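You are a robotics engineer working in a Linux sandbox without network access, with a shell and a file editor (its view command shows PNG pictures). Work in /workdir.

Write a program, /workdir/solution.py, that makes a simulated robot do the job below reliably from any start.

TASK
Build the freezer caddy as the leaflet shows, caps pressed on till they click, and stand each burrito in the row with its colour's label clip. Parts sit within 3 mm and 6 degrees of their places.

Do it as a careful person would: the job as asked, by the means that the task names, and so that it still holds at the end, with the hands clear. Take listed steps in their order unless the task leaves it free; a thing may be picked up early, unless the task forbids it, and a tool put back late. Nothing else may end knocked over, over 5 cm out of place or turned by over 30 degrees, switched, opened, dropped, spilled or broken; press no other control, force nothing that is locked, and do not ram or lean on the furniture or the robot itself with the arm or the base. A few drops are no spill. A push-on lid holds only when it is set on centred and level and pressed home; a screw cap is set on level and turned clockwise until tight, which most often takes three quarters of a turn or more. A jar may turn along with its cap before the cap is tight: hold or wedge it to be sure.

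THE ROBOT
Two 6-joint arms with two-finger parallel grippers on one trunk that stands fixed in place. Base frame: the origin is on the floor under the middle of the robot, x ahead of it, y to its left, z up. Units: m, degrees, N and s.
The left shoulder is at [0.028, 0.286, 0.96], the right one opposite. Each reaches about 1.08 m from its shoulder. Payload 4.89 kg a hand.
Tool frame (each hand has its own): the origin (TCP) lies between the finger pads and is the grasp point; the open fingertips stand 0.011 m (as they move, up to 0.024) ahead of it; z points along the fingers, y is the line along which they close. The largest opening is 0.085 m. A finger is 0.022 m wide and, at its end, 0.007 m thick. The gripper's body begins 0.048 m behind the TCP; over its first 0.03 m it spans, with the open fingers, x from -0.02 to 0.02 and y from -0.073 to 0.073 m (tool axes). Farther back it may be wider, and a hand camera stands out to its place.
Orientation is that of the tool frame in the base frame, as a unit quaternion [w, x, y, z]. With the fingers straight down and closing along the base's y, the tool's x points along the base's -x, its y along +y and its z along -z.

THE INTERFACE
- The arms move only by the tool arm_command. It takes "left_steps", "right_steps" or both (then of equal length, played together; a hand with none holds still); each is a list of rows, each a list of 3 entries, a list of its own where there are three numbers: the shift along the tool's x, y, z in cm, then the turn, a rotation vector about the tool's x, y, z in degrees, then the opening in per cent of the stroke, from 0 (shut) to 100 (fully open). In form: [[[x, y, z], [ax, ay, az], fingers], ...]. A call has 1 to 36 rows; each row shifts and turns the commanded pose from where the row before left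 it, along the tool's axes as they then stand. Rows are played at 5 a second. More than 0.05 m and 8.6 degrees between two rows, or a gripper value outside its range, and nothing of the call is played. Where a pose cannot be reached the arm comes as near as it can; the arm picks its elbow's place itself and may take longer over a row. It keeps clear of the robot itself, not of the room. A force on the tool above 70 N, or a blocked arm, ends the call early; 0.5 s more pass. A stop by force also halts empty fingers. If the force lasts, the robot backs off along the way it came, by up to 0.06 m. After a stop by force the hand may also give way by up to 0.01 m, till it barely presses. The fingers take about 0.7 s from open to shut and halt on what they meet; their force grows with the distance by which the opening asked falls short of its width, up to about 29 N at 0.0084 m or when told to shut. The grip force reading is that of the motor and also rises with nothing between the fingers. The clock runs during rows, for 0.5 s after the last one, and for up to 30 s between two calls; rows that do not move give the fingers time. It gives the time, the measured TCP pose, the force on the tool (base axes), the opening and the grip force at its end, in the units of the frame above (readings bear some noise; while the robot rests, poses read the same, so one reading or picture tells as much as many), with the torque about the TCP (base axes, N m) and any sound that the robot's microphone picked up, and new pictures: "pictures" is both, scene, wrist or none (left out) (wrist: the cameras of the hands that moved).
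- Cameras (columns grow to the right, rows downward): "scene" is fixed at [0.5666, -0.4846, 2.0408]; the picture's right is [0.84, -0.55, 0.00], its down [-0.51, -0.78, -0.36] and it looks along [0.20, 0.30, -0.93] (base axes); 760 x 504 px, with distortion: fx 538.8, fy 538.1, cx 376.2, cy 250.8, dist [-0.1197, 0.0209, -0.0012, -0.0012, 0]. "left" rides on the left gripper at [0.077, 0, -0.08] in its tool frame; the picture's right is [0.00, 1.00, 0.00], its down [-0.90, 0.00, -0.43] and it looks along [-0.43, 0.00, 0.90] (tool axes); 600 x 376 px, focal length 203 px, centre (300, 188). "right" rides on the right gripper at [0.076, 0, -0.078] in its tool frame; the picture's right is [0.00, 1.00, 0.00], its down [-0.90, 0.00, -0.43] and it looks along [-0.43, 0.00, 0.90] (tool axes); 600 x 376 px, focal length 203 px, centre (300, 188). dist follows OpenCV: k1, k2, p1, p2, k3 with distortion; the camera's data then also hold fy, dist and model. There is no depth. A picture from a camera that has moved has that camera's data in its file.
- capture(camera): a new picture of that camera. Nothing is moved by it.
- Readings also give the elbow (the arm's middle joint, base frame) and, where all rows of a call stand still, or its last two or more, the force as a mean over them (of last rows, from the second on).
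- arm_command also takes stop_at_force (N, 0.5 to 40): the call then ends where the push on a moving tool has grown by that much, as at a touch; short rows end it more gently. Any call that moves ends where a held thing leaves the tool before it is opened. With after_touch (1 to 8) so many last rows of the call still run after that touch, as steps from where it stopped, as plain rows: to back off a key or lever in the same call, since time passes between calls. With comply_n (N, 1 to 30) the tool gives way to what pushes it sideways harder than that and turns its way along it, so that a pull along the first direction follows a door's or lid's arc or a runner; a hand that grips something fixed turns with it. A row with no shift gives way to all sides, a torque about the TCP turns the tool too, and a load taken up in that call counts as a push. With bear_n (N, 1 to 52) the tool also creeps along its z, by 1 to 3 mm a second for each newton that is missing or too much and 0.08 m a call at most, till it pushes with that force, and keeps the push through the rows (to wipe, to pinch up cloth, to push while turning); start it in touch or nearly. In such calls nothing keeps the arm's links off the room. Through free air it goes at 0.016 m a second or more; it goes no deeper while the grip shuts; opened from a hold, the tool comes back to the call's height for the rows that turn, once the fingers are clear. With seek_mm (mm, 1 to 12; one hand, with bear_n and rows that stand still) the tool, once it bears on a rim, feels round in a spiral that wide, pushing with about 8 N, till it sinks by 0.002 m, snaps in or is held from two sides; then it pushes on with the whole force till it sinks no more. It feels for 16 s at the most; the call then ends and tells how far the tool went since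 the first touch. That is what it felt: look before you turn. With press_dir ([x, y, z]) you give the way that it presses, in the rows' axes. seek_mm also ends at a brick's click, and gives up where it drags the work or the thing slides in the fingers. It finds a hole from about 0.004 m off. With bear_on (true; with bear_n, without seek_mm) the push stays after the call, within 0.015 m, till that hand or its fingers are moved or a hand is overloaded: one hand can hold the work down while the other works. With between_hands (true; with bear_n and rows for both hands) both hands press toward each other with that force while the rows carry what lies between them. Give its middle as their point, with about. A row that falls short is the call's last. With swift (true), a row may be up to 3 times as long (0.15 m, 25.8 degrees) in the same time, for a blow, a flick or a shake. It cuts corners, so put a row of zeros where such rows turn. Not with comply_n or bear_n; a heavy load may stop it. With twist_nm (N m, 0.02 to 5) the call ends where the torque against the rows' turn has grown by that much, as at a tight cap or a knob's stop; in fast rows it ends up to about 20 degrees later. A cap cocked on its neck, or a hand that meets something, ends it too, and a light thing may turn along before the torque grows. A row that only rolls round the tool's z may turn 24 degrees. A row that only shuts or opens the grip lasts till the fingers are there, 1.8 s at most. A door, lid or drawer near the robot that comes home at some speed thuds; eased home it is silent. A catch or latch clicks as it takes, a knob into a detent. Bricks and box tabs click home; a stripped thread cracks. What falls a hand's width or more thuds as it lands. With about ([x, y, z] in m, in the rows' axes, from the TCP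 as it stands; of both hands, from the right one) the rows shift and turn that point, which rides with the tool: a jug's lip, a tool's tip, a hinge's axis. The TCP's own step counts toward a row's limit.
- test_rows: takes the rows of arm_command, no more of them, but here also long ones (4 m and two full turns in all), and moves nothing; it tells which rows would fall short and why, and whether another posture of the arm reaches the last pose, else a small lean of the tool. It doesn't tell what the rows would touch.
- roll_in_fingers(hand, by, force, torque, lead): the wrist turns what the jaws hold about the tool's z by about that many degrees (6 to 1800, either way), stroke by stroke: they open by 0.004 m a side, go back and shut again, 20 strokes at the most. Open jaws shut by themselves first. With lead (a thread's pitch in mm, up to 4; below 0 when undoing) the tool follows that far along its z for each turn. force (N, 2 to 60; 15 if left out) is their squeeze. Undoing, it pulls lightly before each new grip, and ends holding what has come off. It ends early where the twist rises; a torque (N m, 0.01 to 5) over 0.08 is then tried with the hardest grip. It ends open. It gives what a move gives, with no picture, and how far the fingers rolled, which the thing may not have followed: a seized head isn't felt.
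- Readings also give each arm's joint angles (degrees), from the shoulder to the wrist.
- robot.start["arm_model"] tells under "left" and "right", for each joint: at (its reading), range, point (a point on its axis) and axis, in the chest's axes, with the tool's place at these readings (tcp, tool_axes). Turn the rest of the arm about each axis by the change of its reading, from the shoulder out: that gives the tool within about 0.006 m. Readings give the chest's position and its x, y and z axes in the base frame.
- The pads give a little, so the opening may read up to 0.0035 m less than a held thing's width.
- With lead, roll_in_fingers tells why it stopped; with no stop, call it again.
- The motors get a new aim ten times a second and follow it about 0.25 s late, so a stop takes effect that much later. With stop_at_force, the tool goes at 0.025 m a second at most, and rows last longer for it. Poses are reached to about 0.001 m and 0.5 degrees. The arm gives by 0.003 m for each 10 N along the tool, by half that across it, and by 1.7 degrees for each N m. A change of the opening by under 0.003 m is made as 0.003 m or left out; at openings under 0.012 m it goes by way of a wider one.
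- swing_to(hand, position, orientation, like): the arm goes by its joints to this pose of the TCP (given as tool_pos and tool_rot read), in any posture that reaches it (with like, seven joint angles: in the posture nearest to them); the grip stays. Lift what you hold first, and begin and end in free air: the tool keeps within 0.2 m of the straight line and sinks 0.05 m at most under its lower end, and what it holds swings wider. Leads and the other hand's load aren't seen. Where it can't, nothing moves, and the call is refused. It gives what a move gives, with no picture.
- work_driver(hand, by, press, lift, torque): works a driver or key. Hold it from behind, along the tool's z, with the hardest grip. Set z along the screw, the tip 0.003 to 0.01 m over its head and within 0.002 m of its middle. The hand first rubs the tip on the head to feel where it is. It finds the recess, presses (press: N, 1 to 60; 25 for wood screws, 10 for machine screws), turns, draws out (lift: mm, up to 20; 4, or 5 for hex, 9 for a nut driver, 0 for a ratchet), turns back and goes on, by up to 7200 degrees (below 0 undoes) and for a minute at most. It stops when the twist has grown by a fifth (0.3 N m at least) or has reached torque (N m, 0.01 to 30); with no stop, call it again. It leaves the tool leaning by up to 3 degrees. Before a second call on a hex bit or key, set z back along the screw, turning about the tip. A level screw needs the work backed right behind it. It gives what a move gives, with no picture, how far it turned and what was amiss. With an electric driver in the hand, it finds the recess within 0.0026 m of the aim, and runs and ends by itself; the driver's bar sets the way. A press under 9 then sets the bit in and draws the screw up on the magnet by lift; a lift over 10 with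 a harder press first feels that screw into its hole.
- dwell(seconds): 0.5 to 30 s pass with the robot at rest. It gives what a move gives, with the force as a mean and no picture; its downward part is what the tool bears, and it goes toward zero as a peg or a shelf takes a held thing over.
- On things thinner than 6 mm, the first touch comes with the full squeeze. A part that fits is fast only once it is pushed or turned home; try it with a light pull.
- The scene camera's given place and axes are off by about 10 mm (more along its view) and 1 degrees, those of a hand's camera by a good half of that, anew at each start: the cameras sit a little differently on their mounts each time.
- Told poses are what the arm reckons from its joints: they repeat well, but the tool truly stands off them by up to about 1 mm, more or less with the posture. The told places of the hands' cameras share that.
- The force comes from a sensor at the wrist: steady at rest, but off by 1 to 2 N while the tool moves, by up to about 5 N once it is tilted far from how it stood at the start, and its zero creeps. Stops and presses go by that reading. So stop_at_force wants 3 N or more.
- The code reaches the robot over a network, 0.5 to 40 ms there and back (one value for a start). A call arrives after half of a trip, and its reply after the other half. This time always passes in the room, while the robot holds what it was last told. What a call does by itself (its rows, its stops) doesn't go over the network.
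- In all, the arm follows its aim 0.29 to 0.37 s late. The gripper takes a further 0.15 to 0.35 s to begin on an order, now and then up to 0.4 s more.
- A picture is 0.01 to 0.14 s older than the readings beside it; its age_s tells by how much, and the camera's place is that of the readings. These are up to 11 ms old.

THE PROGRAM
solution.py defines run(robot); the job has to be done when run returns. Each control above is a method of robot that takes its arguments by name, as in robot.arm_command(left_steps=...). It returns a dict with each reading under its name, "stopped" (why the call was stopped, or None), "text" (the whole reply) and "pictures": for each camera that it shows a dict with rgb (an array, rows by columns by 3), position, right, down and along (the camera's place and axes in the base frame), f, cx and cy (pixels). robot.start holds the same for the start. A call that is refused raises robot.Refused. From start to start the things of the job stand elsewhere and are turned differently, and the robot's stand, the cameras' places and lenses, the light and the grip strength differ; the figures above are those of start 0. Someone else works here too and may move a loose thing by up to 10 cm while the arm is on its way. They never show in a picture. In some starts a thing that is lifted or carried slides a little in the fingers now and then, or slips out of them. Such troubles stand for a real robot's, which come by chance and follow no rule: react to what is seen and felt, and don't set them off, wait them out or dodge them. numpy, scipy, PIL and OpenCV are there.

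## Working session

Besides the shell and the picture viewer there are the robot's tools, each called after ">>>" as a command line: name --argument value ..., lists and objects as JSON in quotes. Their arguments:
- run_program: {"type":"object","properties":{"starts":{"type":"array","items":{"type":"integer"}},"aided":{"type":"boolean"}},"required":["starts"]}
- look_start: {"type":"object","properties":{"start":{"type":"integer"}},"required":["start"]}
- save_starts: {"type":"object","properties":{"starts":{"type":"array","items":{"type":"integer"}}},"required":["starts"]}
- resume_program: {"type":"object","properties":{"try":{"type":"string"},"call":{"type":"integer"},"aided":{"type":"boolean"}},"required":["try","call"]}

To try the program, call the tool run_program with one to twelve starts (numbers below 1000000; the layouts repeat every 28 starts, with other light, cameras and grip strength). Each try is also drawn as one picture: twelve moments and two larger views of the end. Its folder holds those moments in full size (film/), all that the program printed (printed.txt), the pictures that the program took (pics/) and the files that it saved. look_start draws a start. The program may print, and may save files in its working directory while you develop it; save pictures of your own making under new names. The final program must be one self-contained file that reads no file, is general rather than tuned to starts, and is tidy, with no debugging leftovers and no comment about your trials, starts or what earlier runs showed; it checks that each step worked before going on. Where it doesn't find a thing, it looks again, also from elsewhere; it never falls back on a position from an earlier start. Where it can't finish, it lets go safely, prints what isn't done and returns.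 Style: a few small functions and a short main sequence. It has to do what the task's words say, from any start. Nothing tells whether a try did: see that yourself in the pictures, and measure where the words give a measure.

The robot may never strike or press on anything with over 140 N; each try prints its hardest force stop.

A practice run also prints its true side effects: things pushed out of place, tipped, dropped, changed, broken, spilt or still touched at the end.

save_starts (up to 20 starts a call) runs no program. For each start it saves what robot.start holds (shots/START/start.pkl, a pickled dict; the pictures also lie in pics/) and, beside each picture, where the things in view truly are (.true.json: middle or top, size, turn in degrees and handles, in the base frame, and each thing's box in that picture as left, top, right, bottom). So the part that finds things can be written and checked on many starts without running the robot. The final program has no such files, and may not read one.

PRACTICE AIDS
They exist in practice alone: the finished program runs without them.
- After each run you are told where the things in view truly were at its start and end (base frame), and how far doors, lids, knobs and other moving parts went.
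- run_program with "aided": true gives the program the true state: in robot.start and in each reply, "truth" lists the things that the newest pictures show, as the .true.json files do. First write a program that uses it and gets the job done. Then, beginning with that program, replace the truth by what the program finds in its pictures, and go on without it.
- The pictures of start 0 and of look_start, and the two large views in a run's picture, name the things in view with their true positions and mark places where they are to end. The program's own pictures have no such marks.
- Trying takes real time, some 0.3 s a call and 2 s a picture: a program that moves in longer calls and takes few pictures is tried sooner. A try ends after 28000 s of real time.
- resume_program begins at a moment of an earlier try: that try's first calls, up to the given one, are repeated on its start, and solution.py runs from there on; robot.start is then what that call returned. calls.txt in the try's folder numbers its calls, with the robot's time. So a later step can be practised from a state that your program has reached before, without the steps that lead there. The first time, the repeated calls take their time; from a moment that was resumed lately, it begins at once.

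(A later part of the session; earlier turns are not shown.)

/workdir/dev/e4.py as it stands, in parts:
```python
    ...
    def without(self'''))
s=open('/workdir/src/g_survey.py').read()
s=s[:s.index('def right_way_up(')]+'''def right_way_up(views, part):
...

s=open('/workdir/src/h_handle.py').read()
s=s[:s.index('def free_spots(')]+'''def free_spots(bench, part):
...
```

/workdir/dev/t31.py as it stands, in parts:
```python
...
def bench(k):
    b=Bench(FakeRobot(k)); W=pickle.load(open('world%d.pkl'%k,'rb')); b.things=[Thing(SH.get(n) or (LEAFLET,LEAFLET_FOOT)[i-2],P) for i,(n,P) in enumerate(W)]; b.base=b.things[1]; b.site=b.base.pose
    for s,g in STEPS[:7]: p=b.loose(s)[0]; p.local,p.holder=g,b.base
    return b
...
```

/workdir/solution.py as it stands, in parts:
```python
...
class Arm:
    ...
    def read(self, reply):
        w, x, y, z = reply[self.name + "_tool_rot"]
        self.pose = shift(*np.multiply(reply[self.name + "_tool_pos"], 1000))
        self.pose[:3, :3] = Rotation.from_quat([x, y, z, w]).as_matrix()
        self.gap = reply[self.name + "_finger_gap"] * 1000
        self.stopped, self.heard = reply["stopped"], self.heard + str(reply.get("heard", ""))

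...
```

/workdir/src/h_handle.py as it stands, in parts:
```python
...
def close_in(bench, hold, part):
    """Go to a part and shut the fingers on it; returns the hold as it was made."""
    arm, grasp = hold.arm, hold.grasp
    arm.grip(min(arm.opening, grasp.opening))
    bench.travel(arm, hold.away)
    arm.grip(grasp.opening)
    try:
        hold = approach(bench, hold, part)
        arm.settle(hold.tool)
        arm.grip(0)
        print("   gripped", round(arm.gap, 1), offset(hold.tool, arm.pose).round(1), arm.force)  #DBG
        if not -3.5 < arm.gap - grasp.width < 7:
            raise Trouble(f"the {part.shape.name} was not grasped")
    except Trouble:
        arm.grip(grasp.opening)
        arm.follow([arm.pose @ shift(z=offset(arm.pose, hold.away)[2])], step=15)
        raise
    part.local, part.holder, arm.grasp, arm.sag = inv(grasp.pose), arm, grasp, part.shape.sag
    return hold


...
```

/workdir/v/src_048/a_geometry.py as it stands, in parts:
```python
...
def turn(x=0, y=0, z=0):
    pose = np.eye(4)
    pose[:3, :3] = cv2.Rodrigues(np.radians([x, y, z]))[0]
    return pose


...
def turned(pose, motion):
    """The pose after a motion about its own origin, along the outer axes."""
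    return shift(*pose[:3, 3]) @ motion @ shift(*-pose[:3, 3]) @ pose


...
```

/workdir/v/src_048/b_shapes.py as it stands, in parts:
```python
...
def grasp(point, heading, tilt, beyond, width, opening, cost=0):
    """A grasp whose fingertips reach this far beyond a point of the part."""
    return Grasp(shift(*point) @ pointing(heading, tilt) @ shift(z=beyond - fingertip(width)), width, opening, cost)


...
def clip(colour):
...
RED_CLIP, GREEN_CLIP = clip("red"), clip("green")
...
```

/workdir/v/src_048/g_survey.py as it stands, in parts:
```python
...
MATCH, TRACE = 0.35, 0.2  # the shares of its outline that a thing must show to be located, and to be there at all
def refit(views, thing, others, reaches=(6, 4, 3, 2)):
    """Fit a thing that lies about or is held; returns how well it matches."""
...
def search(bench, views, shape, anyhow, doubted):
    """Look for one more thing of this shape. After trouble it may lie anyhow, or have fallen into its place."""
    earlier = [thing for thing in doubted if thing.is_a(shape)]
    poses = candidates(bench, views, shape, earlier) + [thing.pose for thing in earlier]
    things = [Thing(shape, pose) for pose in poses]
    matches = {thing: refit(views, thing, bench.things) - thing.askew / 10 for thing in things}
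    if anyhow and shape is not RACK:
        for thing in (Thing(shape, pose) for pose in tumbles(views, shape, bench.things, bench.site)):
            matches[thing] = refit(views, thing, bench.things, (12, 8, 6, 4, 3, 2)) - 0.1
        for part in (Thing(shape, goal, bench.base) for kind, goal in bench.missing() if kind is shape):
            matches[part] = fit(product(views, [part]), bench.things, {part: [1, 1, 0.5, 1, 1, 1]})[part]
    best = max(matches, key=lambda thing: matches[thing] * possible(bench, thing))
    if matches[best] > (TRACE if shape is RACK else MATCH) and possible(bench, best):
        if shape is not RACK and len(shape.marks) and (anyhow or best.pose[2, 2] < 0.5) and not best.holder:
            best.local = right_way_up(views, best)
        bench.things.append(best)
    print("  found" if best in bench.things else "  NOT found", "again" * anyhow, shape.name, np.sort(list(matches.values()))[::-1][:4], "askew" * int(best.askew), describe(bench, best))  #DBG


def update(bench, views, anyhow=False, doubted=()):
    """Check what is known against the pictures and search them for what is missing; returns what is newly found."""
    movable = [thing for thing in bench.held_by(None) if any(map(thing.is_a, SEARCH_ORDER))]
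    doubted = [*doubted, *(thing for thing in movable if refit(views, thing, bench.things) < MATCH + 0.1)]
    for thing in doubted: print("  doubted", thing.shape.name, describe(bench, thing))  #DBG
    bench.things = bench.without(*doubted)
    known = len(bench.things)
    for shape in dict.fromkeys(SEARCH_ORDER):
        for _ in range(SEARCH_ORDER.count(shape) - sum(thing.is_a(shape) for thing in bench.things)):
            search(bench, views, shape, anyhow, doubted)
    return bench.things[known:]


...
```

View /workdir/v/clip246.png

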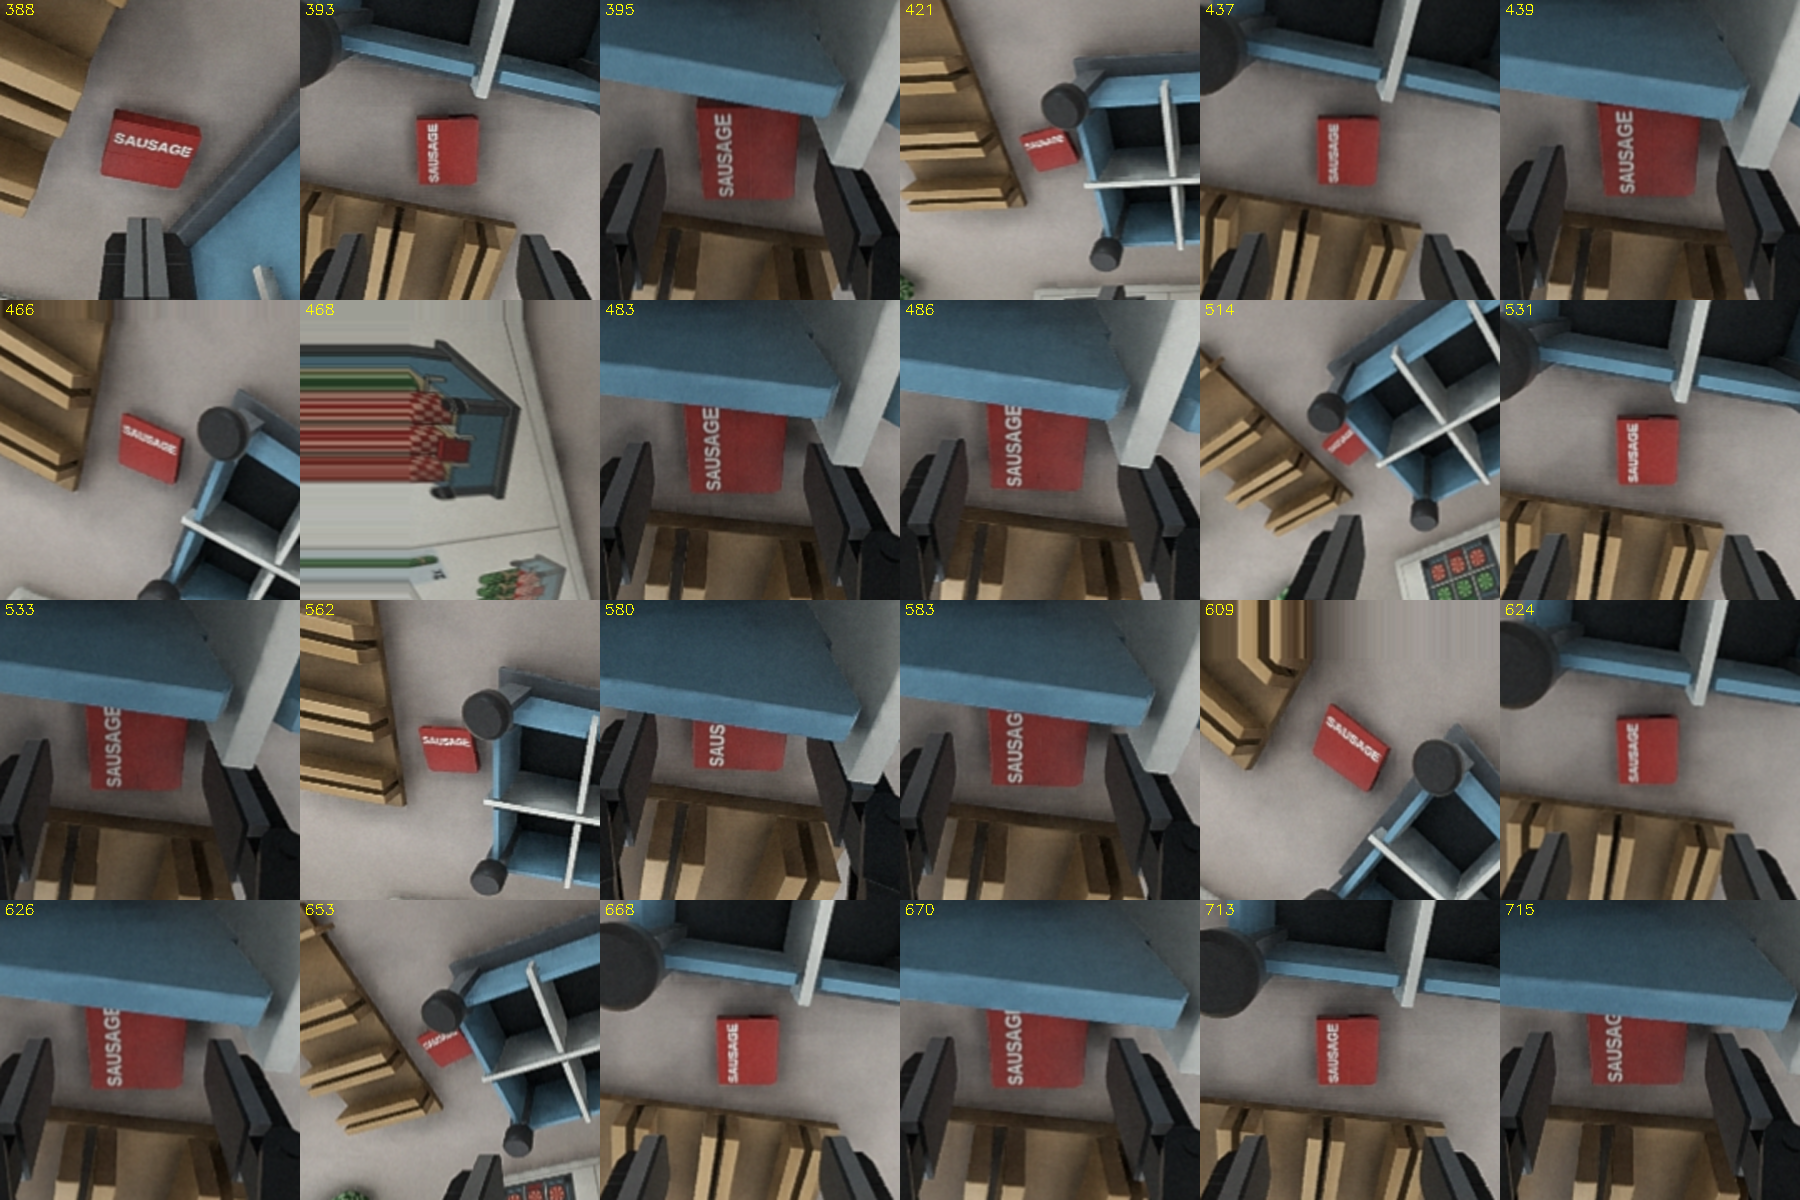

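```bash
cd /workdir && cat src/e_plan.py && sed -n 1,219p src/b_shapes.py | grep -v '^$' | head -c 16000
```

```text
# ---------------------------------------------------------------- planning

# pose is the part's, turned to suit the grasp; the empty hand comes from or goes to away, the full one to above
Hold = namedtuple("Hold", "cost arm grasp pose tool away above brush", defaults=[0])
# the arm presses a part at tool and makes the motions; poses are all those that the part is to pass, also later on
Haul = namedtuple("Haul", "arm tool motions poses")
FAIR = 160  # the cost of taking and leaving a part beyond which it is better grasped anew on the way


def total_cost(holds):
    return sum(hold.cost for hold in holds)


def carried(hold, motion):
    """The hold for a part that has made this motion."""
    return hold._replace(**{key: motion @ getattr(hold, key) for key in ("pose", "tool", "away", "above")})


def headroom(shape, pose, obstacles, margin):
    """How far a part has to rise from this pose to be clear of everything."""
    return next((lift for lift in range(10, 150, 5)
                 if clearance([Thing(shape, shift(z=lift) @ pose)], obstacles) >= margin), 150)


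def room(arm, tool, gap, obstacles):
    """The arm's clearance in a pose; its larger parts are known less exactly than the fingers."""
    hand, *links = arm.body(arm.posture(tool), gap)
    return min(clearance([hand], obstacles), clearance(links, obstacles) - 5)


def stances(shape, pose, arm, grasp, lift, drops=(0,), skews=(0,), steep=True):
    """The ways in which an arm reaches a part with one grasp, the easiest first."""
    found = []
    for level in (pose @ twin @ grasp.pose for twin in shape.twins):
        if level[2, 2] > -0.1 or steep and (level[2, 2] > -0.45 or abs(level[2, 1]) > max(0.2, shape.rounding / 36)):
            continue
        for drop, skew in product(drops, skews):
            tool = shift(z=drop) @ turned(level @ shift(z=15), turn(z=skew)) @ shift(z=-15)
            above = shift(z=lift - drop) @ tool
            away = next(filter(arm.reaches, (tool @ shift(z=-back) for back in (80, 60, 40))), None)
            if away is not None and arm.reaches(above) and arm.reaches(tool):
                cost = grasp.cost + max(arm.strain(tool), arm.strain(above)) + drop + skew ** 2
                found.append(Hold(cost, arm, grasp._replace(opening=min(grasp.opening + abs(skew), OPEN)),
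                                  tool @ inv(grasp.pose), tool, away, above))
    return sorted(found, key=lambda hold: hold.cost)


def roomy(holds, obstacles):
    """The best of these holds among those that touch nothing on the way in and out."""
    best = None
    for hold in holds:
        if best and hold.cost >= best.cost:
            break
        poses = [(hold.tool @ nudge(offset(hold.tool, hold.away) * i / 3), hold.grasp.opening) for i in range(4)]
        poses += [(shift(z=lift) @ hold.tool, hold.grasp.width)
                  for lift in np.linspace(hold.grasp.graze, (hold.above - hold.tool)[2, 3], 3)]
        least = 40
        for tool, gap in poses:
            least = min(least, room(hold.arm, tool, gap, obstacles) + hold.brush) if least > 1 else least
        cost = hold.cost + 3 * max(5 - least, 0)
        if least > 1 and (not best or cost < best.cost):
            best = hold._replace(cost=cost)
    return best


def pickups(part, arms, obstacles, skews=(0,), stride=1):
    """For each arm and grasp, the holds in which it reaches a part. A part in hand has just the one."""
    arm = part.holder
    if arm:
        grasp = arm.grasp._replace(pose=inv(part.local))
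        return [(grasp, [Hold(0, arm, grasp, part.pose, arm.pose, arm.pose, arm.pose)])]
    lift = headroom(part.shape, part.pose, obstacles, 5)
    skews, steep = ((0,), False) if part.askew else (skews, True)
    return [(grasp, [hold._replace(brush=part.brush)
                     for hold in stances(part.shape, part.pose, arm, grasp, lift, skews=skews, steep=steep)])
            for arm, grasp in product(arms, part.shape.grasps[::stride])]


def feasible(takes, obstacles):
    """For each of these takes that has room, its best hold."""
    return filter(None, (roomy(holds, obstacles) for _, holds in takes))


def direct(shape, takes, goal, obstacles, drops=(0,)):
    """The best two holds with one grasp: one of the takes, and one for leaving the part at goal."""
    hover = headroom(shape, goal, obstacles, 15)
    choices = [(holds, stances(shape, goal, holds[0].arm, grasp, hover, drops)) for grasp, holds in takes if holds]
    best, least = None, np.inf
    for takes, leaves in sorted(filter(all, choices), key=lambda pair: pair[0][0].cost + pair[1][0].cost):
        if takes[0].cost + leaves[0].cost >= least:
            break
        take = roomy(takes, obstacles)
        leave = take and roomy(leaves, obstacles)
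        if leave and take.cost + leave.cost < least:
            best, least = (take, leave), take.cost + leave.cost
    return best


def meeting(shape, grasps, places, obstacles):
    """The easiest holds in which two hands share a part in the air, with these grasps, at one of these places."""
    across = sum(arm.side * placed(grasp.pose, np.array([0, 0, -200])) for arm, grasp in grasps.items())
    along = sum(grasp.pose[:3, 2] for grasp in grasps.values()) + 0.01
    facing = turn(*Rotation.align_vectors([[0, 1, 0], [0, 0, -1]], [across, along])[0].as_rotvec(degrees=True))
    pairs = []
    for place, pitch, yaw in product(places, (0, -25, 25, -50), (0, 20, -20)):
        pose = shift(*place) @ turn(z=yaw) @ turn(y=pitch) @ facing
        holds = [Hold(arm.strain(pose @ grasp.pose) + place[2] / 4, arm, grasp, pose, pose @ grasp.pose,
                      pose @ grasp.pose @ shift(z=-70), pose @ grasp.pose) for arm, grasp in grasps.items()]
        if all(hold.arm.reaches(tool) for hold in holds for tool in (hold.tool, hold.away)):
            pairs.append(holds)
    for holds in sorted(pairs, key=total_cost)[:40]:
        first, second = (hold.arm.body(hold.arm.posture(hold.tool), hold.grasp.opening) for hold in holds)
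        if (clearance(first + second + [Thing(shape, holds[0].pose)], obstacles) > 20
                and min(clearance(first[1:], second), clearance(second[1:], first)) > 15):
            return holds


def relay(shape, takes, goal, arms, places, obstacles):
    """Three holds: one of the takes, one for giving the part, one for receiving it in a grasp that suits its goal."""
    hover = headroom(shape, goal, obstacles, 15)
    leaves = filter(None, (roomy(stances(shape, goal, arm, grasp, hover, shape.drops), obstacles)
                           for arm, grasp in product(arms, shape.grasps)))
    pairs = [pair for pair in product(takes, leaves) if pair[0].arm is not pair[1].arm]
    hand = lambda grasp, twin: [Thing(piece, twin @ grasp.pose) for piece in (fingers(grasp.opening), FITTINGS, PALM)]
    apart = ((take, leave, twin) for take, leave in sorted(pairs, key=total_cost)
             for twin in shape.twins if clearance(hand(take.grasp, STILL), hand(leave.grasp, twin)) > 8)
    for take, leave, twin in islice(apart, 40):
        holds = meeting(shape, {take.arm: take.grasp, leave.arm: leave.grasp._replace(pose=twin @ leave.grasp.pose)},
                        places, obstacles)
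        if holds:
            return take, holds[0], holds[1]._replace(grasp=leave.grasp)


def strokes(part, pose, site):
    """Short drags of a part, each as the spot along it that is pressed and the pose after it.

    A round part only goes along its axis. A flat panel can also be swung about either end."""
    if part.shape.rounding and abs(pose[2, 2]) < 0.5:
        return [(0, shift(*pose[:2, 2] * length) @ pose) for length in (20, -20)]
    found = [(0, shift(*site[:3, :2] @ way) @ pose) for way in product((0, 20, -20), repeat=2) if any(way)]
    if part.shape in PANELS and abs(pose[2, 1]) > 0.99:
        end = part.shape.halves[0, 0] - 15
        found += [(spot, turned(pose @ shift(-spot), turn(z=angle)) @ shift(spot))
                  for spot, angle in product((end, -end), (15, -15))]
    return found


def slides(part, site, obstacles):
    """Chains of strokes that keep a part on the counter, the shortest first. It may rub along its neighbours."""
    queue, seen = [(0, 0, [(None, part.pose)])], set()
    while queue:
        cost, _, chain = heappop(queue)
        spot, pose = chain[-1]
        way = offset(part.pose, pose)
        cell = (*np.round(way[:3] / 14), *np.round(way[3:] / 15))
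        if cell in seen:
            continue
        seen.add(cell)
        space = clearance([Thing(part.shape, pose)], obstacles)
        if spot is None or space > -3.8 and all((inv(site) @ pose @ shift(x))[1, 3] > -165 for x in (0, spot)):
            if spot is not None:
                yield chain[1:], space
            for index, (pressed, after) in enumerate(strokes(part, pose, site)):
                effort = norm((after - pose)[:2, 3]) + (after - pose)[0, 3] / 2 + 60 * (pressed != spot)
                effort += max(10 - space, 0)
                heappush(queue, (cost + effort, (len(seen), index), chain + [(pressed, after)]))


def on_tiptoe(orientation):
    """The tool pose with the shut fingertips at the origin's height and their lowest edge right under it."""
    tool = orientation @ shift(z=-fingertip(0))
    corners = placed(tool, np.vstack(fingers(0).exact))
    return shift(*-corners[corners[:, 2] < corners[:, 2].min() + 0.5, :2].mean(0)) @ tool


def presses(part, spot, arms, obstacles):
    """Arms, and untried poses with their shut fingertips just over a spot along a part; the easiest first."""
    middle, up = np.array([spot, 0, 0]), part.pose[2, :3]
    top = shift(*placed(part.pose, middle)) @ shift(z=106 - part.shape.entry(middle + 100 * up, -up[None]).min())
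    tools = [top @ on_tiptoe(pointing(heading, tilt) @ turn(z=spin))
             for heading, tilt, spin in product(range(-90, 91, 15), (0, 15, 30, 45, 55), range(0, 360, 90))]
    return sorted(((arm, tool) for arm, tool in product(arms, tools)
                   if passes(arm, tool, obstacles) and not any(within(tool, old, 15, 20) for old in arm.pressed)),
                  key=lambda press: press[0].strain(press[1]))


def passes(arm, tool, obstacles):
    """Whether an arm with shut fingers can come down to a pose."""
    tools = tool, shift(z=40) @ tool
    return all(map(arm.reaches, tools)) and all(room(arm, tool, 0, obstacles) > 3 for tool in tools)


def handy(shape, pose, arms, obstacles):
    """Whether a part could be grasped at a pose, even if it arrives a little off."""
    parts = (Thing(shape, turned(pose, nudge([5 * x, 5 * y, 0, 0, 0, 5 * x * y]))) for x, y in CORNERS)
    stride = 7 if shape in PANELS else 1
    return all(any(feasible(pickups(part, arms, obstacles, stride=stride), obstacles)) for part in parts)


def haul(part, site, arms, obstacles):
    """How to begin dragging a part to where it can be grasped, or one that leans to where it falls over."""
    choices = lru_cache(lambda spot: presses(part, spot, arms, obstacles)[:60])
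    chains = (chain for chain, space in islice(slides(part, site, obstacles[1:]), 900) if choices(chain[0][0])
              and (space > 5 if part.askew else handy(part.shape, chain[-1][1], arms, obstacles)))
    for chain in islice(chains, 12):
        spot = chain[0][0]
        motions = [pose @ inv(part.pose) for _, pose in takewhile(lambda stroke: stroke[0] == spot, chain)]
        plans = [(arm, tool, list(takewhile(lambda motion: passes(arm, motion @ tool, obstacles), motions)))
                 for arm, tool in choices(spot)]
        plan = max(plans, key=lambda plan: len(plan[2]))
        if len(plan[2]) >= min(len(motions), 3):
            return Haul(*plan, [pose for _, pose in chain])


def claim(arm, tools, gap, shape, poses):
    """Stand-ins for the room that an arm and a part take up in these poses."""
    links = [link for tool in tools for link in arm.body(arm.posture(tool), gap)]
    return links + [Thing(shape, pose) for pose in poses]
# ---------------------------------------------------------------- shapes
def block(x, y, z):
    """The corners of a box; a side is a range, or a width about zero."""
    return np.array(list(product(*[s if np.ndim(s) else (-s / 2, s / 2) for s in (x, y, z)])), float)
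def lathe(profile, x=0, y=0):
    angles = np.radians(np.arange(0, 360, 15))
    return np.array([(x + r * np.cos(a), y + r * np.sin(a), z) for r, z in profile for a in angles])
class Shape:
    """Convex pieces. Their boxes, with edges rounded off, stand in for them in tests of room and sight.
    Only the exact pieces are matched to pictures. The rests are the ways in which it can lie on the counter,
    the twins the turns that leave it as it is."""
    def __init__(self, name, colour, exact, rough=(), rounding=0, rests=(STILL,), twins=(STILL,)):
        self.name, self.colour, self.rounding, self.rests, self.twins = name, colour, rounding, rests, twins
        self.exact, self.pieces = exact, [*exact, *rough]
        low, high = np.array([p.min(0) for p in self.pieces]), np.array([p.max(0) for p in self.pieces])
        self.middles, self.halves = (low + high) / 2, (high - low) / 2
        self.corners = np.vstack(self.pieces)
        self.radius = norm(self.corners, axis=1).max()
    def distance(self, points):
        outside = abs(points[:, None] - self.middles) - self.halves + self.rounding
        return (norm(np.maximum(outside, 0), axis=2) + np.minimum(outside.max(2), 0)).min(1) - self.rounding
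    def entry(self, eye, rays):
        """After how many of its lengths each ray meets each piece."""
        rays = np.where(abs(rays) < 1e-6, 1e-6, rays)[:, None]
        middle, half = (self.middles - eye) / rays, (self.halves - self.rounding / 6) / abs(rays)
        near, far = (middle - half).max(2), (middle + half).min(2)
        return np.where((near < far) & (far > 0), near, np.inf)
    @lru_cache(None)
    def balls(self):
        """Balls that fill the shape, as rows of x, y, z and radius."""
        balls = []
        for middle, half in zip(self.middles, self.halves):
            radius = half.min()
            axes = [np.linspace(radius - h, h - radius, int(np.ceil(2 * (h - radius) / max(radius, 6))) + 1)
                    for h in half]
            balls += [(*(middle + p), radius) for p in product(*axes)]
            balls += [(*(middle + p), self.rounding) for p in block(*2 * (half - self.rounding))]
        return np.unique(np.round(balls, 2), axis=0)
def clearance(movers, obstacles):
    """The least distance between two sets of things, up to 40 mm."""
    centres = np.vstack([placed(mover.pose, mover.shape.balls()[:, :3]) for mover in movers])
    radii = np.concatenate([mover.shape.balls()[:, 3] for mover in movers])
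    least = 40
    for thing in obstacles:
        pose = thing.pose
        near = norm(centres - pose[:3, 3], axis=1) < thing.shape.radius + radii + max(least, 0)
        if near.any():
            least = min(least, (thing.shape.distance((centres[near] - pose[:3, 3]) @ pose[:3, :3]) - radii[near]).min())
    return least
# ---------------------------------------------------------------- the robot's shapes
OPEN = 85
PAD = [(10.8, -38), (10.8, -4), (9.5, -0.9), (6.5, 0.4)]  # half of a finger's outline, back from its tip
FOREARM = Shape("forearm", "", [block(80, 80, (0, 435))], rounding=40)
WRIST_BEAM = Shape("wrist", "", [block(84, 230, 84)], rounding=38)
WRIST_JOINT = Shape("wrist", "", [block((-58, 142), 84, 84)], rounding=34)
PALM = Shape("palm", "", [block(78, 78, (-300, -74))], rounding=30)
FITTINGS = Shape("camera and plug", "", [block((35, 100), 42, (-118, -72)), block((-57, -26), 38, (-122, -74))])
def fingertip(gap):
    """How far the fingertips stand ahead of the tool point."""
    return np.sqrt(57 ** 2 - (gap / 2 - 5.7) ** 2) - 32.5
@lru_cache(None)
def fingers(gap):
    half, tip = gap / 2 + 0.3, fingertip(gap)
    pads = [np.array([(side * x, s * y, tip + z) for x, z in PAD for side in (-1, 1) for y in (half, half + 6.4)])
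            for s in (-1, 1)]
    links = [block(40, max(gap + 62, 124), (-80, tip - 66))]
    for s in (-1, 1):
        links += [block(15, (s * (half + 6), s * (half + 12)), (tip - 38, tip - 6)),
                  block(34, (s * half * 0.75, s * (half + 27)), (tip - 51, tip - 39)),
                  block(39, (s * half * 0.4, s * (half + 36)), (tip - 66, tip - 51))]
    return Shape("fingers", "black", pads, links)
# ---------------------------------------------------------------- the kit
# graze is how far the shut fingertips may seem to reach into what the part lies on
Grasp = namedtuple("Grasp", "pose width opening cost graze", defaults=[0])
def grasp(point, heading, tilt, beyond, width, opening, cost=0):
    """A grasp whose fingertips reach this far beyond a point of the part."""
    return Grasp(shift(*point) @ pointing(heading, tilt) @ shift(z=beyond - fingertip(width)), width, opening, cost)
class Part(Shape):
    """A shape to be put into the caddy.
    marks tell its top from its bottom: each is a pale point, followed by points in full colour. They lie on face.
    sag is how far it may come to hang lower by sliding in the fingers.
    dither is how far along and across it is shifted at a rim that it meets on its way home.
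    drops are the heights from which it may slide home, skews the angles by which closing fingers may turn it.
    play is how far it may stand off its place along the caddy's x and y; it is then set right by a grasp by_top."""
    def __init__(self, name, colour, exact, rests, twins, grasps, dither,
                 marks=(), face=(0, 1, 0), sag=0, rounding=0, drops=(0,), skews=(), play=(0, 0), by_top=()):
        super().__init__(name, colour, exact, rounding=rounding, rests=rests, twins=twins)
        self.grasps, self.marks, self.face, self.sag, self.drops = grasps, np.array(marks, float), face, sag, drops
        self.skews, self.play, self.by_top = sorted([0, *skews, *np.negative(skews)], key=abs), play, by_top
        pattern = [(0, 0), (1, 0), (-1, 0), (0, 1), (0, -1), (2, 0), (-2, 0), (1, 1), (-1, -1), (0, 2), (0, -2)]
        self.offsets = list(dict.fromkeys((x * dither[0], y * dither[1]) for x, y in pattern))
HALF_TURN = [STILL, turn(z=180)]
ANY_TURN = [turn(z=angle) for angle in range(0, 360, 15)]
def panel(name, colour, length, notches, ears=0):
    pieces = [block(length, 4, 60)] + [block(length + 2 * ears, 4, (10.5, 30))] * (ears > 0)
    spots = [x for x in (0, 6, -12, -24, 24, -51, -60) if abs(x) < length / 2 - 20]
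    from_top = [grasp((x * (np.sign(tilt) or 1), 0, 30 - depth), 0, tilt, depth, 4, 21, abs(x) / 4 + 14 - depth)
                for tilt in (0, 15, -15, 25, -25, 35, -35, 45, -45) for x in spots for depth in (14, 8)]
    from_below = [grip._replace(pose=turn(y=180) @ grip.pose) for grip in from_top[::3]]
    from_ends = [grasp((side * (12 - length / 2), 0, z), 0, side * tilt, 10, 4, 21, 20)
                 for side in (1, -1) for tilt in (60, 90, 120) for z in (0, 15, -15)]
    at_corners = [grasp((side * (5 - length / 2 - ears * (z > 0)), 0, z), 0, side * (90 - 2 * z + tilt), 4, 4, 14, 60)
                  for side in (1, -1) for z in (24, -24) for tilt in (0, 25, -25, 50, -50)]
    by_edges = [grasp((x, 0, depth + abs(tilt) / 8), 0, tilt, 0, 60, opening,
                      abs(x) / 4 + abs(tilt) / 2 + depth + OPEN - opening)
                for x in (0, -20, 20, -40, 40, -56, 56, -70, 70) if abs(x) < length / 2 - 10
                for tilt in (0, 15, -15, 30, -30) for depth in (-8, -2.3) for opening in (76, 70)]
    by_edges = [grip._replace(pose=turn(x=-90) @ grip.pose, graze=5) for grip in by_edges]
    marks = [[(x + aside, 1, z) for aside in (0, -7, 7)]
             for x, depth in notches for z in np.linspace(depth, np.sign(depth) * 27, 5)]
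    return Part(name, colour, pieces, [shift(z=38), shift(z=2) @ turn(x=90)], HALF_TURN,
                from_top + from_below + from_ends + at_corners + by_edges, (2, 1.5), marks, sag=25, skews=(3, 6))
def cap():
    grasps = [grasp((0, 0, -5 + 11 * abs(np.sin(np.radians(tilt)))), 0, tilt, 0, 24, 38)
              for tilt in (0, 10, 20, 30, 40, 50, -15, -30)]
    grasps += [grasp((0, 0, 0), 0, tilt, 7, 24, 38) for tilt in (90, 130, -130, 150, 180)]
    profile = [(12, -8), (12, 6.3), (11.5, 7.5), (10.3, 8)]
    rests = [shift(z=8), shift(z=12) @ turn(x=90), shift(z=8) @ turn(x=180)]
    hole = [[point, (0, 0, -6)] for point in lathe([(8, -8)])]
    return Part("cap", "black", [lathe(profile)], rests, ANY_TURN, grasps, (1.5, 1.5), hole, (0, 0, -1), rounding=4)
def clip(colour):
    by_top = [grasp((0, 0, 9), 0, tilt, 8, 10, 22) for tilt in (0, 15, 30, 45, -15, -30, 60, -60)]
    by_faces = by_top + [grasp((0, 0, 0), 0, tilt, 4, 10, 22) for tilt in (90, -90, 135, -135, 180)]
    by_ends = [grasp((0, y, z), heading, tilt * heading / 90, 0, 40, 54, 80) for heading in (90, -90)
               for y, z, tilt in ((0, 3, 0), (3, 6, 20), (2, 4, 35), (-5.5, 2, 45),
                                  (-5, 1, 55), (-2, 0, 90), (-5.5, 0, 135), (0, -3, 180))]
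    rests = [shift(z=17), shift(z=5) @ turn(x=90)]
    label = [[(x, 5, z), (x, 5, -z)] for x in range(-14, 15, 2) for z in (7, 9, 11)]
    body = np.r_[block(40, 9.6, (-13, 17)), block(38, 9, (-15.2, 0))]
    return Part(colour + " clip", colour, [body], rests, HALF_TURN, by_faces + by_ends, (0, 1.2), label,
                drops=(0, 4, 8), play=(3, 0), by_top=by_top)
def burrito(colour):
    roll = lathe([(r, z * end) for r, z in ((21, 40), (19.8, 47), (17, 52.5), (11, 55)) for end in (-1, 1)])
    grasps = [grasp((0, 0, z), 0, tilt * side, beyond, 42, 52, abs(z - 30) / 4 + 12 - beyond)
              for z in (35, 28, 10) for tilt in (30, 37, 45, 60, 90) for side in (1, -1) for beyond in (12, 6)]
    by_top = [grasp((0, 0, z), 0, tilt, 10, 42, 52, z) for z in (34, 40) for tilt in (0, 15, 25, 35, 45)]
    twins = [twin @ end for twin in ANY_TURN for end in (STILL, turn(x=180))]
    return Part(colour + " burrito", colour, [roll], [shift(z=21) @ turn(x=90)], twins, grasps, (3, 3),
                sag=8, rounding=19, drops=(0, 8, 16, 24), skews=(10, 20, 30, 40), play=(3, 3), by_top=by_top)
def rack_with(slots):
    ribs = [block(90, (y - 9, y + 9), (8, 31)) for y in slots]
    return Shape("rack", "wood", [block(90, 200, (0, 8)), *ribs], [block(118, (-82.5, -78.5), (8, 33))])
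COUNTER = 910  # its height
CORNERS = list(product((-1, 1), (1, -1)))
SLOTS = (75, 25, -25, -75)  # one rack has a mere plate in place of the last
TOP = Shape("counter", "", [block(3000, 3000, (-100, 0))])
LEAFLET = Shape("leaflet", "paper", [block(420, (-1, 150), (0, 297))])
LEAFLET_FOOT = Shape("leaflet", "paper", [block(420, (0, 170), (0, 2)), block(420, (40, 170), (0, 60))])
RACK, RACK_WITH_PLATE = rack_with(SLOTS), rack_with(SLOTS[:-1])
RACK_LOAD = Shape("whatever stands in a rack", "wood", [block(184, (y - 3, y + 3), (8, 68)) for y in SLOTS])
BASE = Shape("base", "grey", [block(199.6, 143.6, (0, 12))]
             + [block((76.2 * x, 91.8 * x), (48.3 * y, 63.7 * y), (12, 72)) for x, y in CORNERS]
             + [lathe([(4, 72), (4, 77), (3.5, 79), (2, 80.5)], 86 * x, 58 * y) for x, y in CORNERS])
SIDE_PANEL = panel("side panel", "blue", 161, [(-28, 13), (28, 13)])
END_PANEL = panel("end panel", "blue", 105, [(0, 13)])
SHORT_DIVIDER = panel("short divider", "white", 107, [(0, 3)], ears=10.5)
LONG_DIVIDER = panel("long divider", "white", 163, [(-28, -3), (28, -3)], ears=10.5)
PANELS = SIDE_PANEL, END_PANEL, SHORT_DIVIDER, LONG_DIVIDER
CAP = cap()
RED_CLIP, GREEN_CLIP = clip("red"), clip("green")
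RED_BURRITO, GREEN_BURRITO = burrito("red"), burrito("green")
# The leaflet's steps: what goes where in the caddy's frame.
STEPS = ([(SIDE_PANEL, shift(0, y, 42)) for y in (56, -56)]
         + [(END_PANEL, shift(x, 0, 42) @ turn(z=90)) for x in (84, -84)]
         + [(SHORT_DIVIDER, shift(x, 0, 42) @ turn(z=90)) for x in (-28, 28)]
         + [(LONG_DIVIDER, shift(0, 0, 42))]
         + [(CAP, shift(86 * x, 58 * y, 80.5)) for x, y in CORNERS]
         + [(RED_CLIP, shift(0, -56, 73)), (GREEN_CLIP, shift(0, 56, 73))]
         + [(RED_BURRITO, shift(x, -28, 67)) for x in (56, 0, -56)]
         + [(GREEN_BURRITO, shift(x, 28, 67)) for x in (-56, 0, 56)])
# Large things are looked for first, since a part of one could pass for a small one.
SEARCH_ORDER = ([RACK] * 2 + [SIDE_PANEL] * 2 + [END_PANEL] * 2 + [LONG_DIVIDER] + [SHORT_DIVIDER] * 2
                + [RED_BURRITO] * 3 + [GREEN_BURRITO] * 3 + [RED_CLIP, GREEN_CLIP] + [CAP] * 4)
```

```bash
cd /workdir && grep -n "def guesses" -A48 src/d_vision.py && grep -n "class Trouble" -B1 -A10 src/*.py && grep -n "class Thing" -A32 src/*.py
```

```text
240:def guesses(views, shape, known, site):
241-    """For each way in which a shape can rest, where on the counter it fits the colours best."""
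242-    corner = site @ GRID_CORNER
243-    volume = occupancy(views, shape.colour, known, corner, 23)
244-    for rest in shape.rests[:2]:
245-        points, weights = probes(shape, rest, 0, 66)
246-        inside = points[weights > 0]
247-        layer = volume[(inside[:12, 2] / CELL).astype(int)].mean(0)
248-        blur = inside[:, :2].std(0).min() / CELL + 0.3
249-        promise = cv2.GaussianBlur(layer, (0, 0), blur) - cv2.GaussianBlur(layer, (0, 0), 3 * blur)
250-        rows, columns = np.unravel_index(np.argsort(-promise, axis=None)[:1200], promise.shape)
251-        found = []
252-        for yaw in np.arange(-90, 90, 250 / shape.radius):
253-            x, y, z = (placed(turn(z=yaw), points) / CELL).round().astype(int).T
254-            cells = (z * GRID[1] + y + rows[:, None]) * GRID[0] + x + columns[:, None]
255-            scores = volume.take(cells, mode="clip") @ weights
256-            found.append((scores.max(), columns[scores.argmax()], rows[scores.argmax()], yaw))
257-        _, column, row, yaw = max(found)
258-        yield corner @ shift(column * CELL, row * CELL) @ turn(z=yaw) @ rest
259-
260-
261-def evidence(view, colour, known):
262-    """For each pixel, how much it speaks for a further thing of this colour, and the depth of what is known there."""
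263-    like = view.clues(colour, known)
264-    unlike = (1 - like) * (1 - 0.75 * view.likeness(AT_EDGES.get(colour, colour)))
265-    worth = np.pad((like * view.unexplained(colour, known) - unlike)[1:-1, 1:-1], 1)
266-    pixels = np.dstack(np.meshgrid(*(np.arange(1.5, size, 4) for size in view.size)))
267-    depth = np.hstack([view.depths(thing, pixels.reshape(-1, 2)) for thing in known + view.robot_parts]).min(1)
268-    return cv2.merge([worth, cv2.resize(np.minimum(depth, 2000).reshape(len(pixels), -1).astype("f4"), view.size)])
269-
270-
271-def coverage(views, shape, known):
272-    """A function that tells for many poses near a spot how much of its colour a shape would account for."""
273-    points, weights = probes(shape, STILL)
274-    points, faces = points[weights > 0][:100], 1 / np.ptp(shape.corners, axis=0)
275-
276-    def covered(view, picture, poses, spot):
277-        seen = inv(view.camera) @ poses
278-        inner = points @ seen[:, :3, :3].transpose(0, 2, 1) + seen[:, None, :3, 3]
279-        worth, depth = cv2.split(sample(picture, view.project(STILL, placed(view.camera, inner))))
280-        rays = (seen[:, None, :3, 3] @ seen[:, :3, :3])[:, 0]
281-        area = abs(rays) @ faces / np.maximum(norm(rays, axis=1), 100) ** 3 * norm(spot - view.camera[:3, 3]) ** 2
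282-        return area * (worth * (inner[..., 2] < depth + 6)).mean(1)
283-
284-    pictures = {view: evidence(view, shape.colour, known) for view in views}
285-    return lambda poses, spot: sum(covered(view, picture, poses, spot) for view, picture in pictures.items())
286-
287-
288-def climb(score, spot, spread, random):
src/a_geometry.py-21-
src/a_geometry.py:22:class Trouble(Exception):
src/a_geometry.py-23-    """A step did not work out."""
src/a_geometry.py-24-
src/a_geometry.py-25-
src/a_geometry.py-26-class Misplanned(Trouble):
src/a_geometry.py-27-    """A closer look has shown that a step needs another plan."""
src/a_geometry.py-28-
src/a_geometry.py-29-
src/a_geometry.py-30-# ---------------------------------------------------------------- poses
src/a_geometry.py-31-
src/a_geometry.py-32-def shift(x=0, y=0, z=0):
src/a_geometry.py:92:class Thing(Frame):
src/a_geometry.py-93-    brush = 0  # how far fingers that reach for it may push into its neighbours
src/a_geometry.py-94-
src/a_geometry.py-95-    def __init__(self, shape, local, holder=None):
src/a_geometry.py-96-        super().__init__(local, holder)
src/a_geometry.py-97-        self.shape = shape
src/a_geometry.py-98-
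src/a_geometry.py-99-    def is_a(self, shape):
src/a_geometry.py-100-        return self.shape.name == shape.name
src/a_geometry.py-101-
src/a_geometry.py-102-    @property
src/a_geometry.py-103-    def askew(self):
src/a_geometry.py-104-        """Whether it lies otherwise than on a level surface."""
src/a_geometry.py-105-        ups = [(twin @ inv(rest))[:3, 2] for twin, rest in product(self.shape.twins, self.shape.rests)]
src/a_geometry.py-106-        return (ups @ self.pose[2, :3]).max() < 1 - 1e-9
```

```bash
cd /workdir && grep -n "def turned" -A4 src/a_geometry.py && python - <<'E'
import re
def sub(f,a,b):
    s=open(f).read(); assert s.count(a)==1,(f,a); open(f,'w').write(s.replace(a,b))
sub('src/a_geometry.py',"into its neighbours\n","into its neighbours\n    missed = False  # whether a grasp has shown that it lies otherwise than it seemed to\n")
sub('src/b_shapes.py','RED_CLIP, GREEN_CLIP = clip("red")','CLIPS = RED_CLIP, GREEN_CLIP = clip("red")')
sub('src/g_survey.py',"[thing.pose for thing in earlier]\n","[thing.pose for thing in earlier]\n    poses += [turned(pose, turn(z=90)) for pose in poses if shape in CLIPS]  # a clip's face is nearly square\n")
sub('src/g_survey.py',"    doubted = [*doubted, *(thing for thing in movable if refit(views, thing, bench.things) < MATCH + 0.1)]\n",
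"    doubted = [*doubted, *(thing for thing in movable\n                           if refit(views, thing, bench.things) < MATCH + 0.1 or thing.missed)]\n")
sub('src/h_handle.py','''        if not -3.5 < arm.gap - grasp.width < 7:
''','''        part.missed = not -3.5 < arm.gap - grasp.width < 7
        if part.missed:
''')
E
python build.py && python -c "import ast;ast.parse(open('solution.py').read())"
```

```text
60:def turned(pose, motion):
61-    """The pose after a motion about its own origin, along the outer axes."""
62-    return shift(*pose[:3, 3]) @ motion @ shift(*-pose[:3, 3]) @ pose
63-
64-
1845 lines
```

>>> run_program --starts '[246]'

```text
start 246: the program ran to its end; ended at 1965 s after 654 calls; force stops 0; side effects: none; picture: runs/051_start246/film.png
truly, at the start (base frame, m): caddy base middle [0.81, 0.045, 0.951], turned -72.0 degrees; side panel middle [0.723, 0.253, 0.948], turned -72.0 degrees; end panel middle [0.627, 0.222, 0.948], turned -72.0 degrees; short divider middle [0.813, -0.191, 0.948], turned -72.0 degrees; side panel middle [0.77, 0.268, 0.948], turned -72.0 degrees; end panel middle [0.675, 0.238, 0.948], turned -72.0 degrees; short divider middle [0.86, -0.175, 0.948], turned -72.0 degrees; long divider middle [0.908, -0.16, 0.948], turned -72.0 degrees; label clip middle [0.932, -0.087, 0.915], turned -59.0 degrees; frozen burrito middle [0.574, 0.384, 0.931], turned 14.0 degrees; frozen burrito middle [0.646, 0.407, 0.931], turned 19.0 degrees; frozen burrito middle [0.808, 0.474, 0.931], turned 14.0 degrees; label clip middle [0.75, -0.234, 0.935], turned 99.0 degrees; frozen burrito middle [0.815, -0.368, 0.931], turned 13.0 degrees; frozen burrito middle [0.887, -0.345, 0.931], turned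 -161.0 degrees; frozen burrito middle [1.093, -0.286, 0.931], turned -143.0 degrees
truly, at the end (base frame, m): caddy base middle [0.808, 0.044, 0.951], turned -73.0 degrees; side panel middle [0.862, 0.061, 0.952], turned -73.0 degrees; end panel middle [0.833, -0.037, 0.952], turned -163.0 degrees; short divider middle [0.8, 0.07, 0.952], turned 18.0 degrees; side panel middle [0.755, 0.026, 0.952], turned -73.0 degrees; end panel middle [0.783, 0.124, 0.952], turned 17.0 degrees; short divider middle [0.816, 0.017, 0.952], turned 18.0 degrees; long divider middle [0.808, 0.044, 0.952], turned -73.0 degrees; label clip middle [0.755, 0.026, 0.983], turned 107.0 degrees; frozen burrito middle [0.798, -0.018, 0.977], turned 18.0 degrees; frozen burrito middle [0.765, 0.088, 0.977], turned -43.0 degrees; frozen burrito middle [0.781, 0.036, 0.977], turned 58.0 degrees; label clip middle [0.862, 0.061, 0.983], turned 107.0 degrees; frozen burrito middle [0.819, 0.105, 0.977], turned 32.0 degrees; frozen burrito middle [0.834, 0.052, 0.977], turned 35.0 degrees; frozen burrito middle [0.851, -0.002, 0.977], turned -28.0 degrees
END calls 654 time 1965.2 cpu 294 MB 584 longest 29
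```

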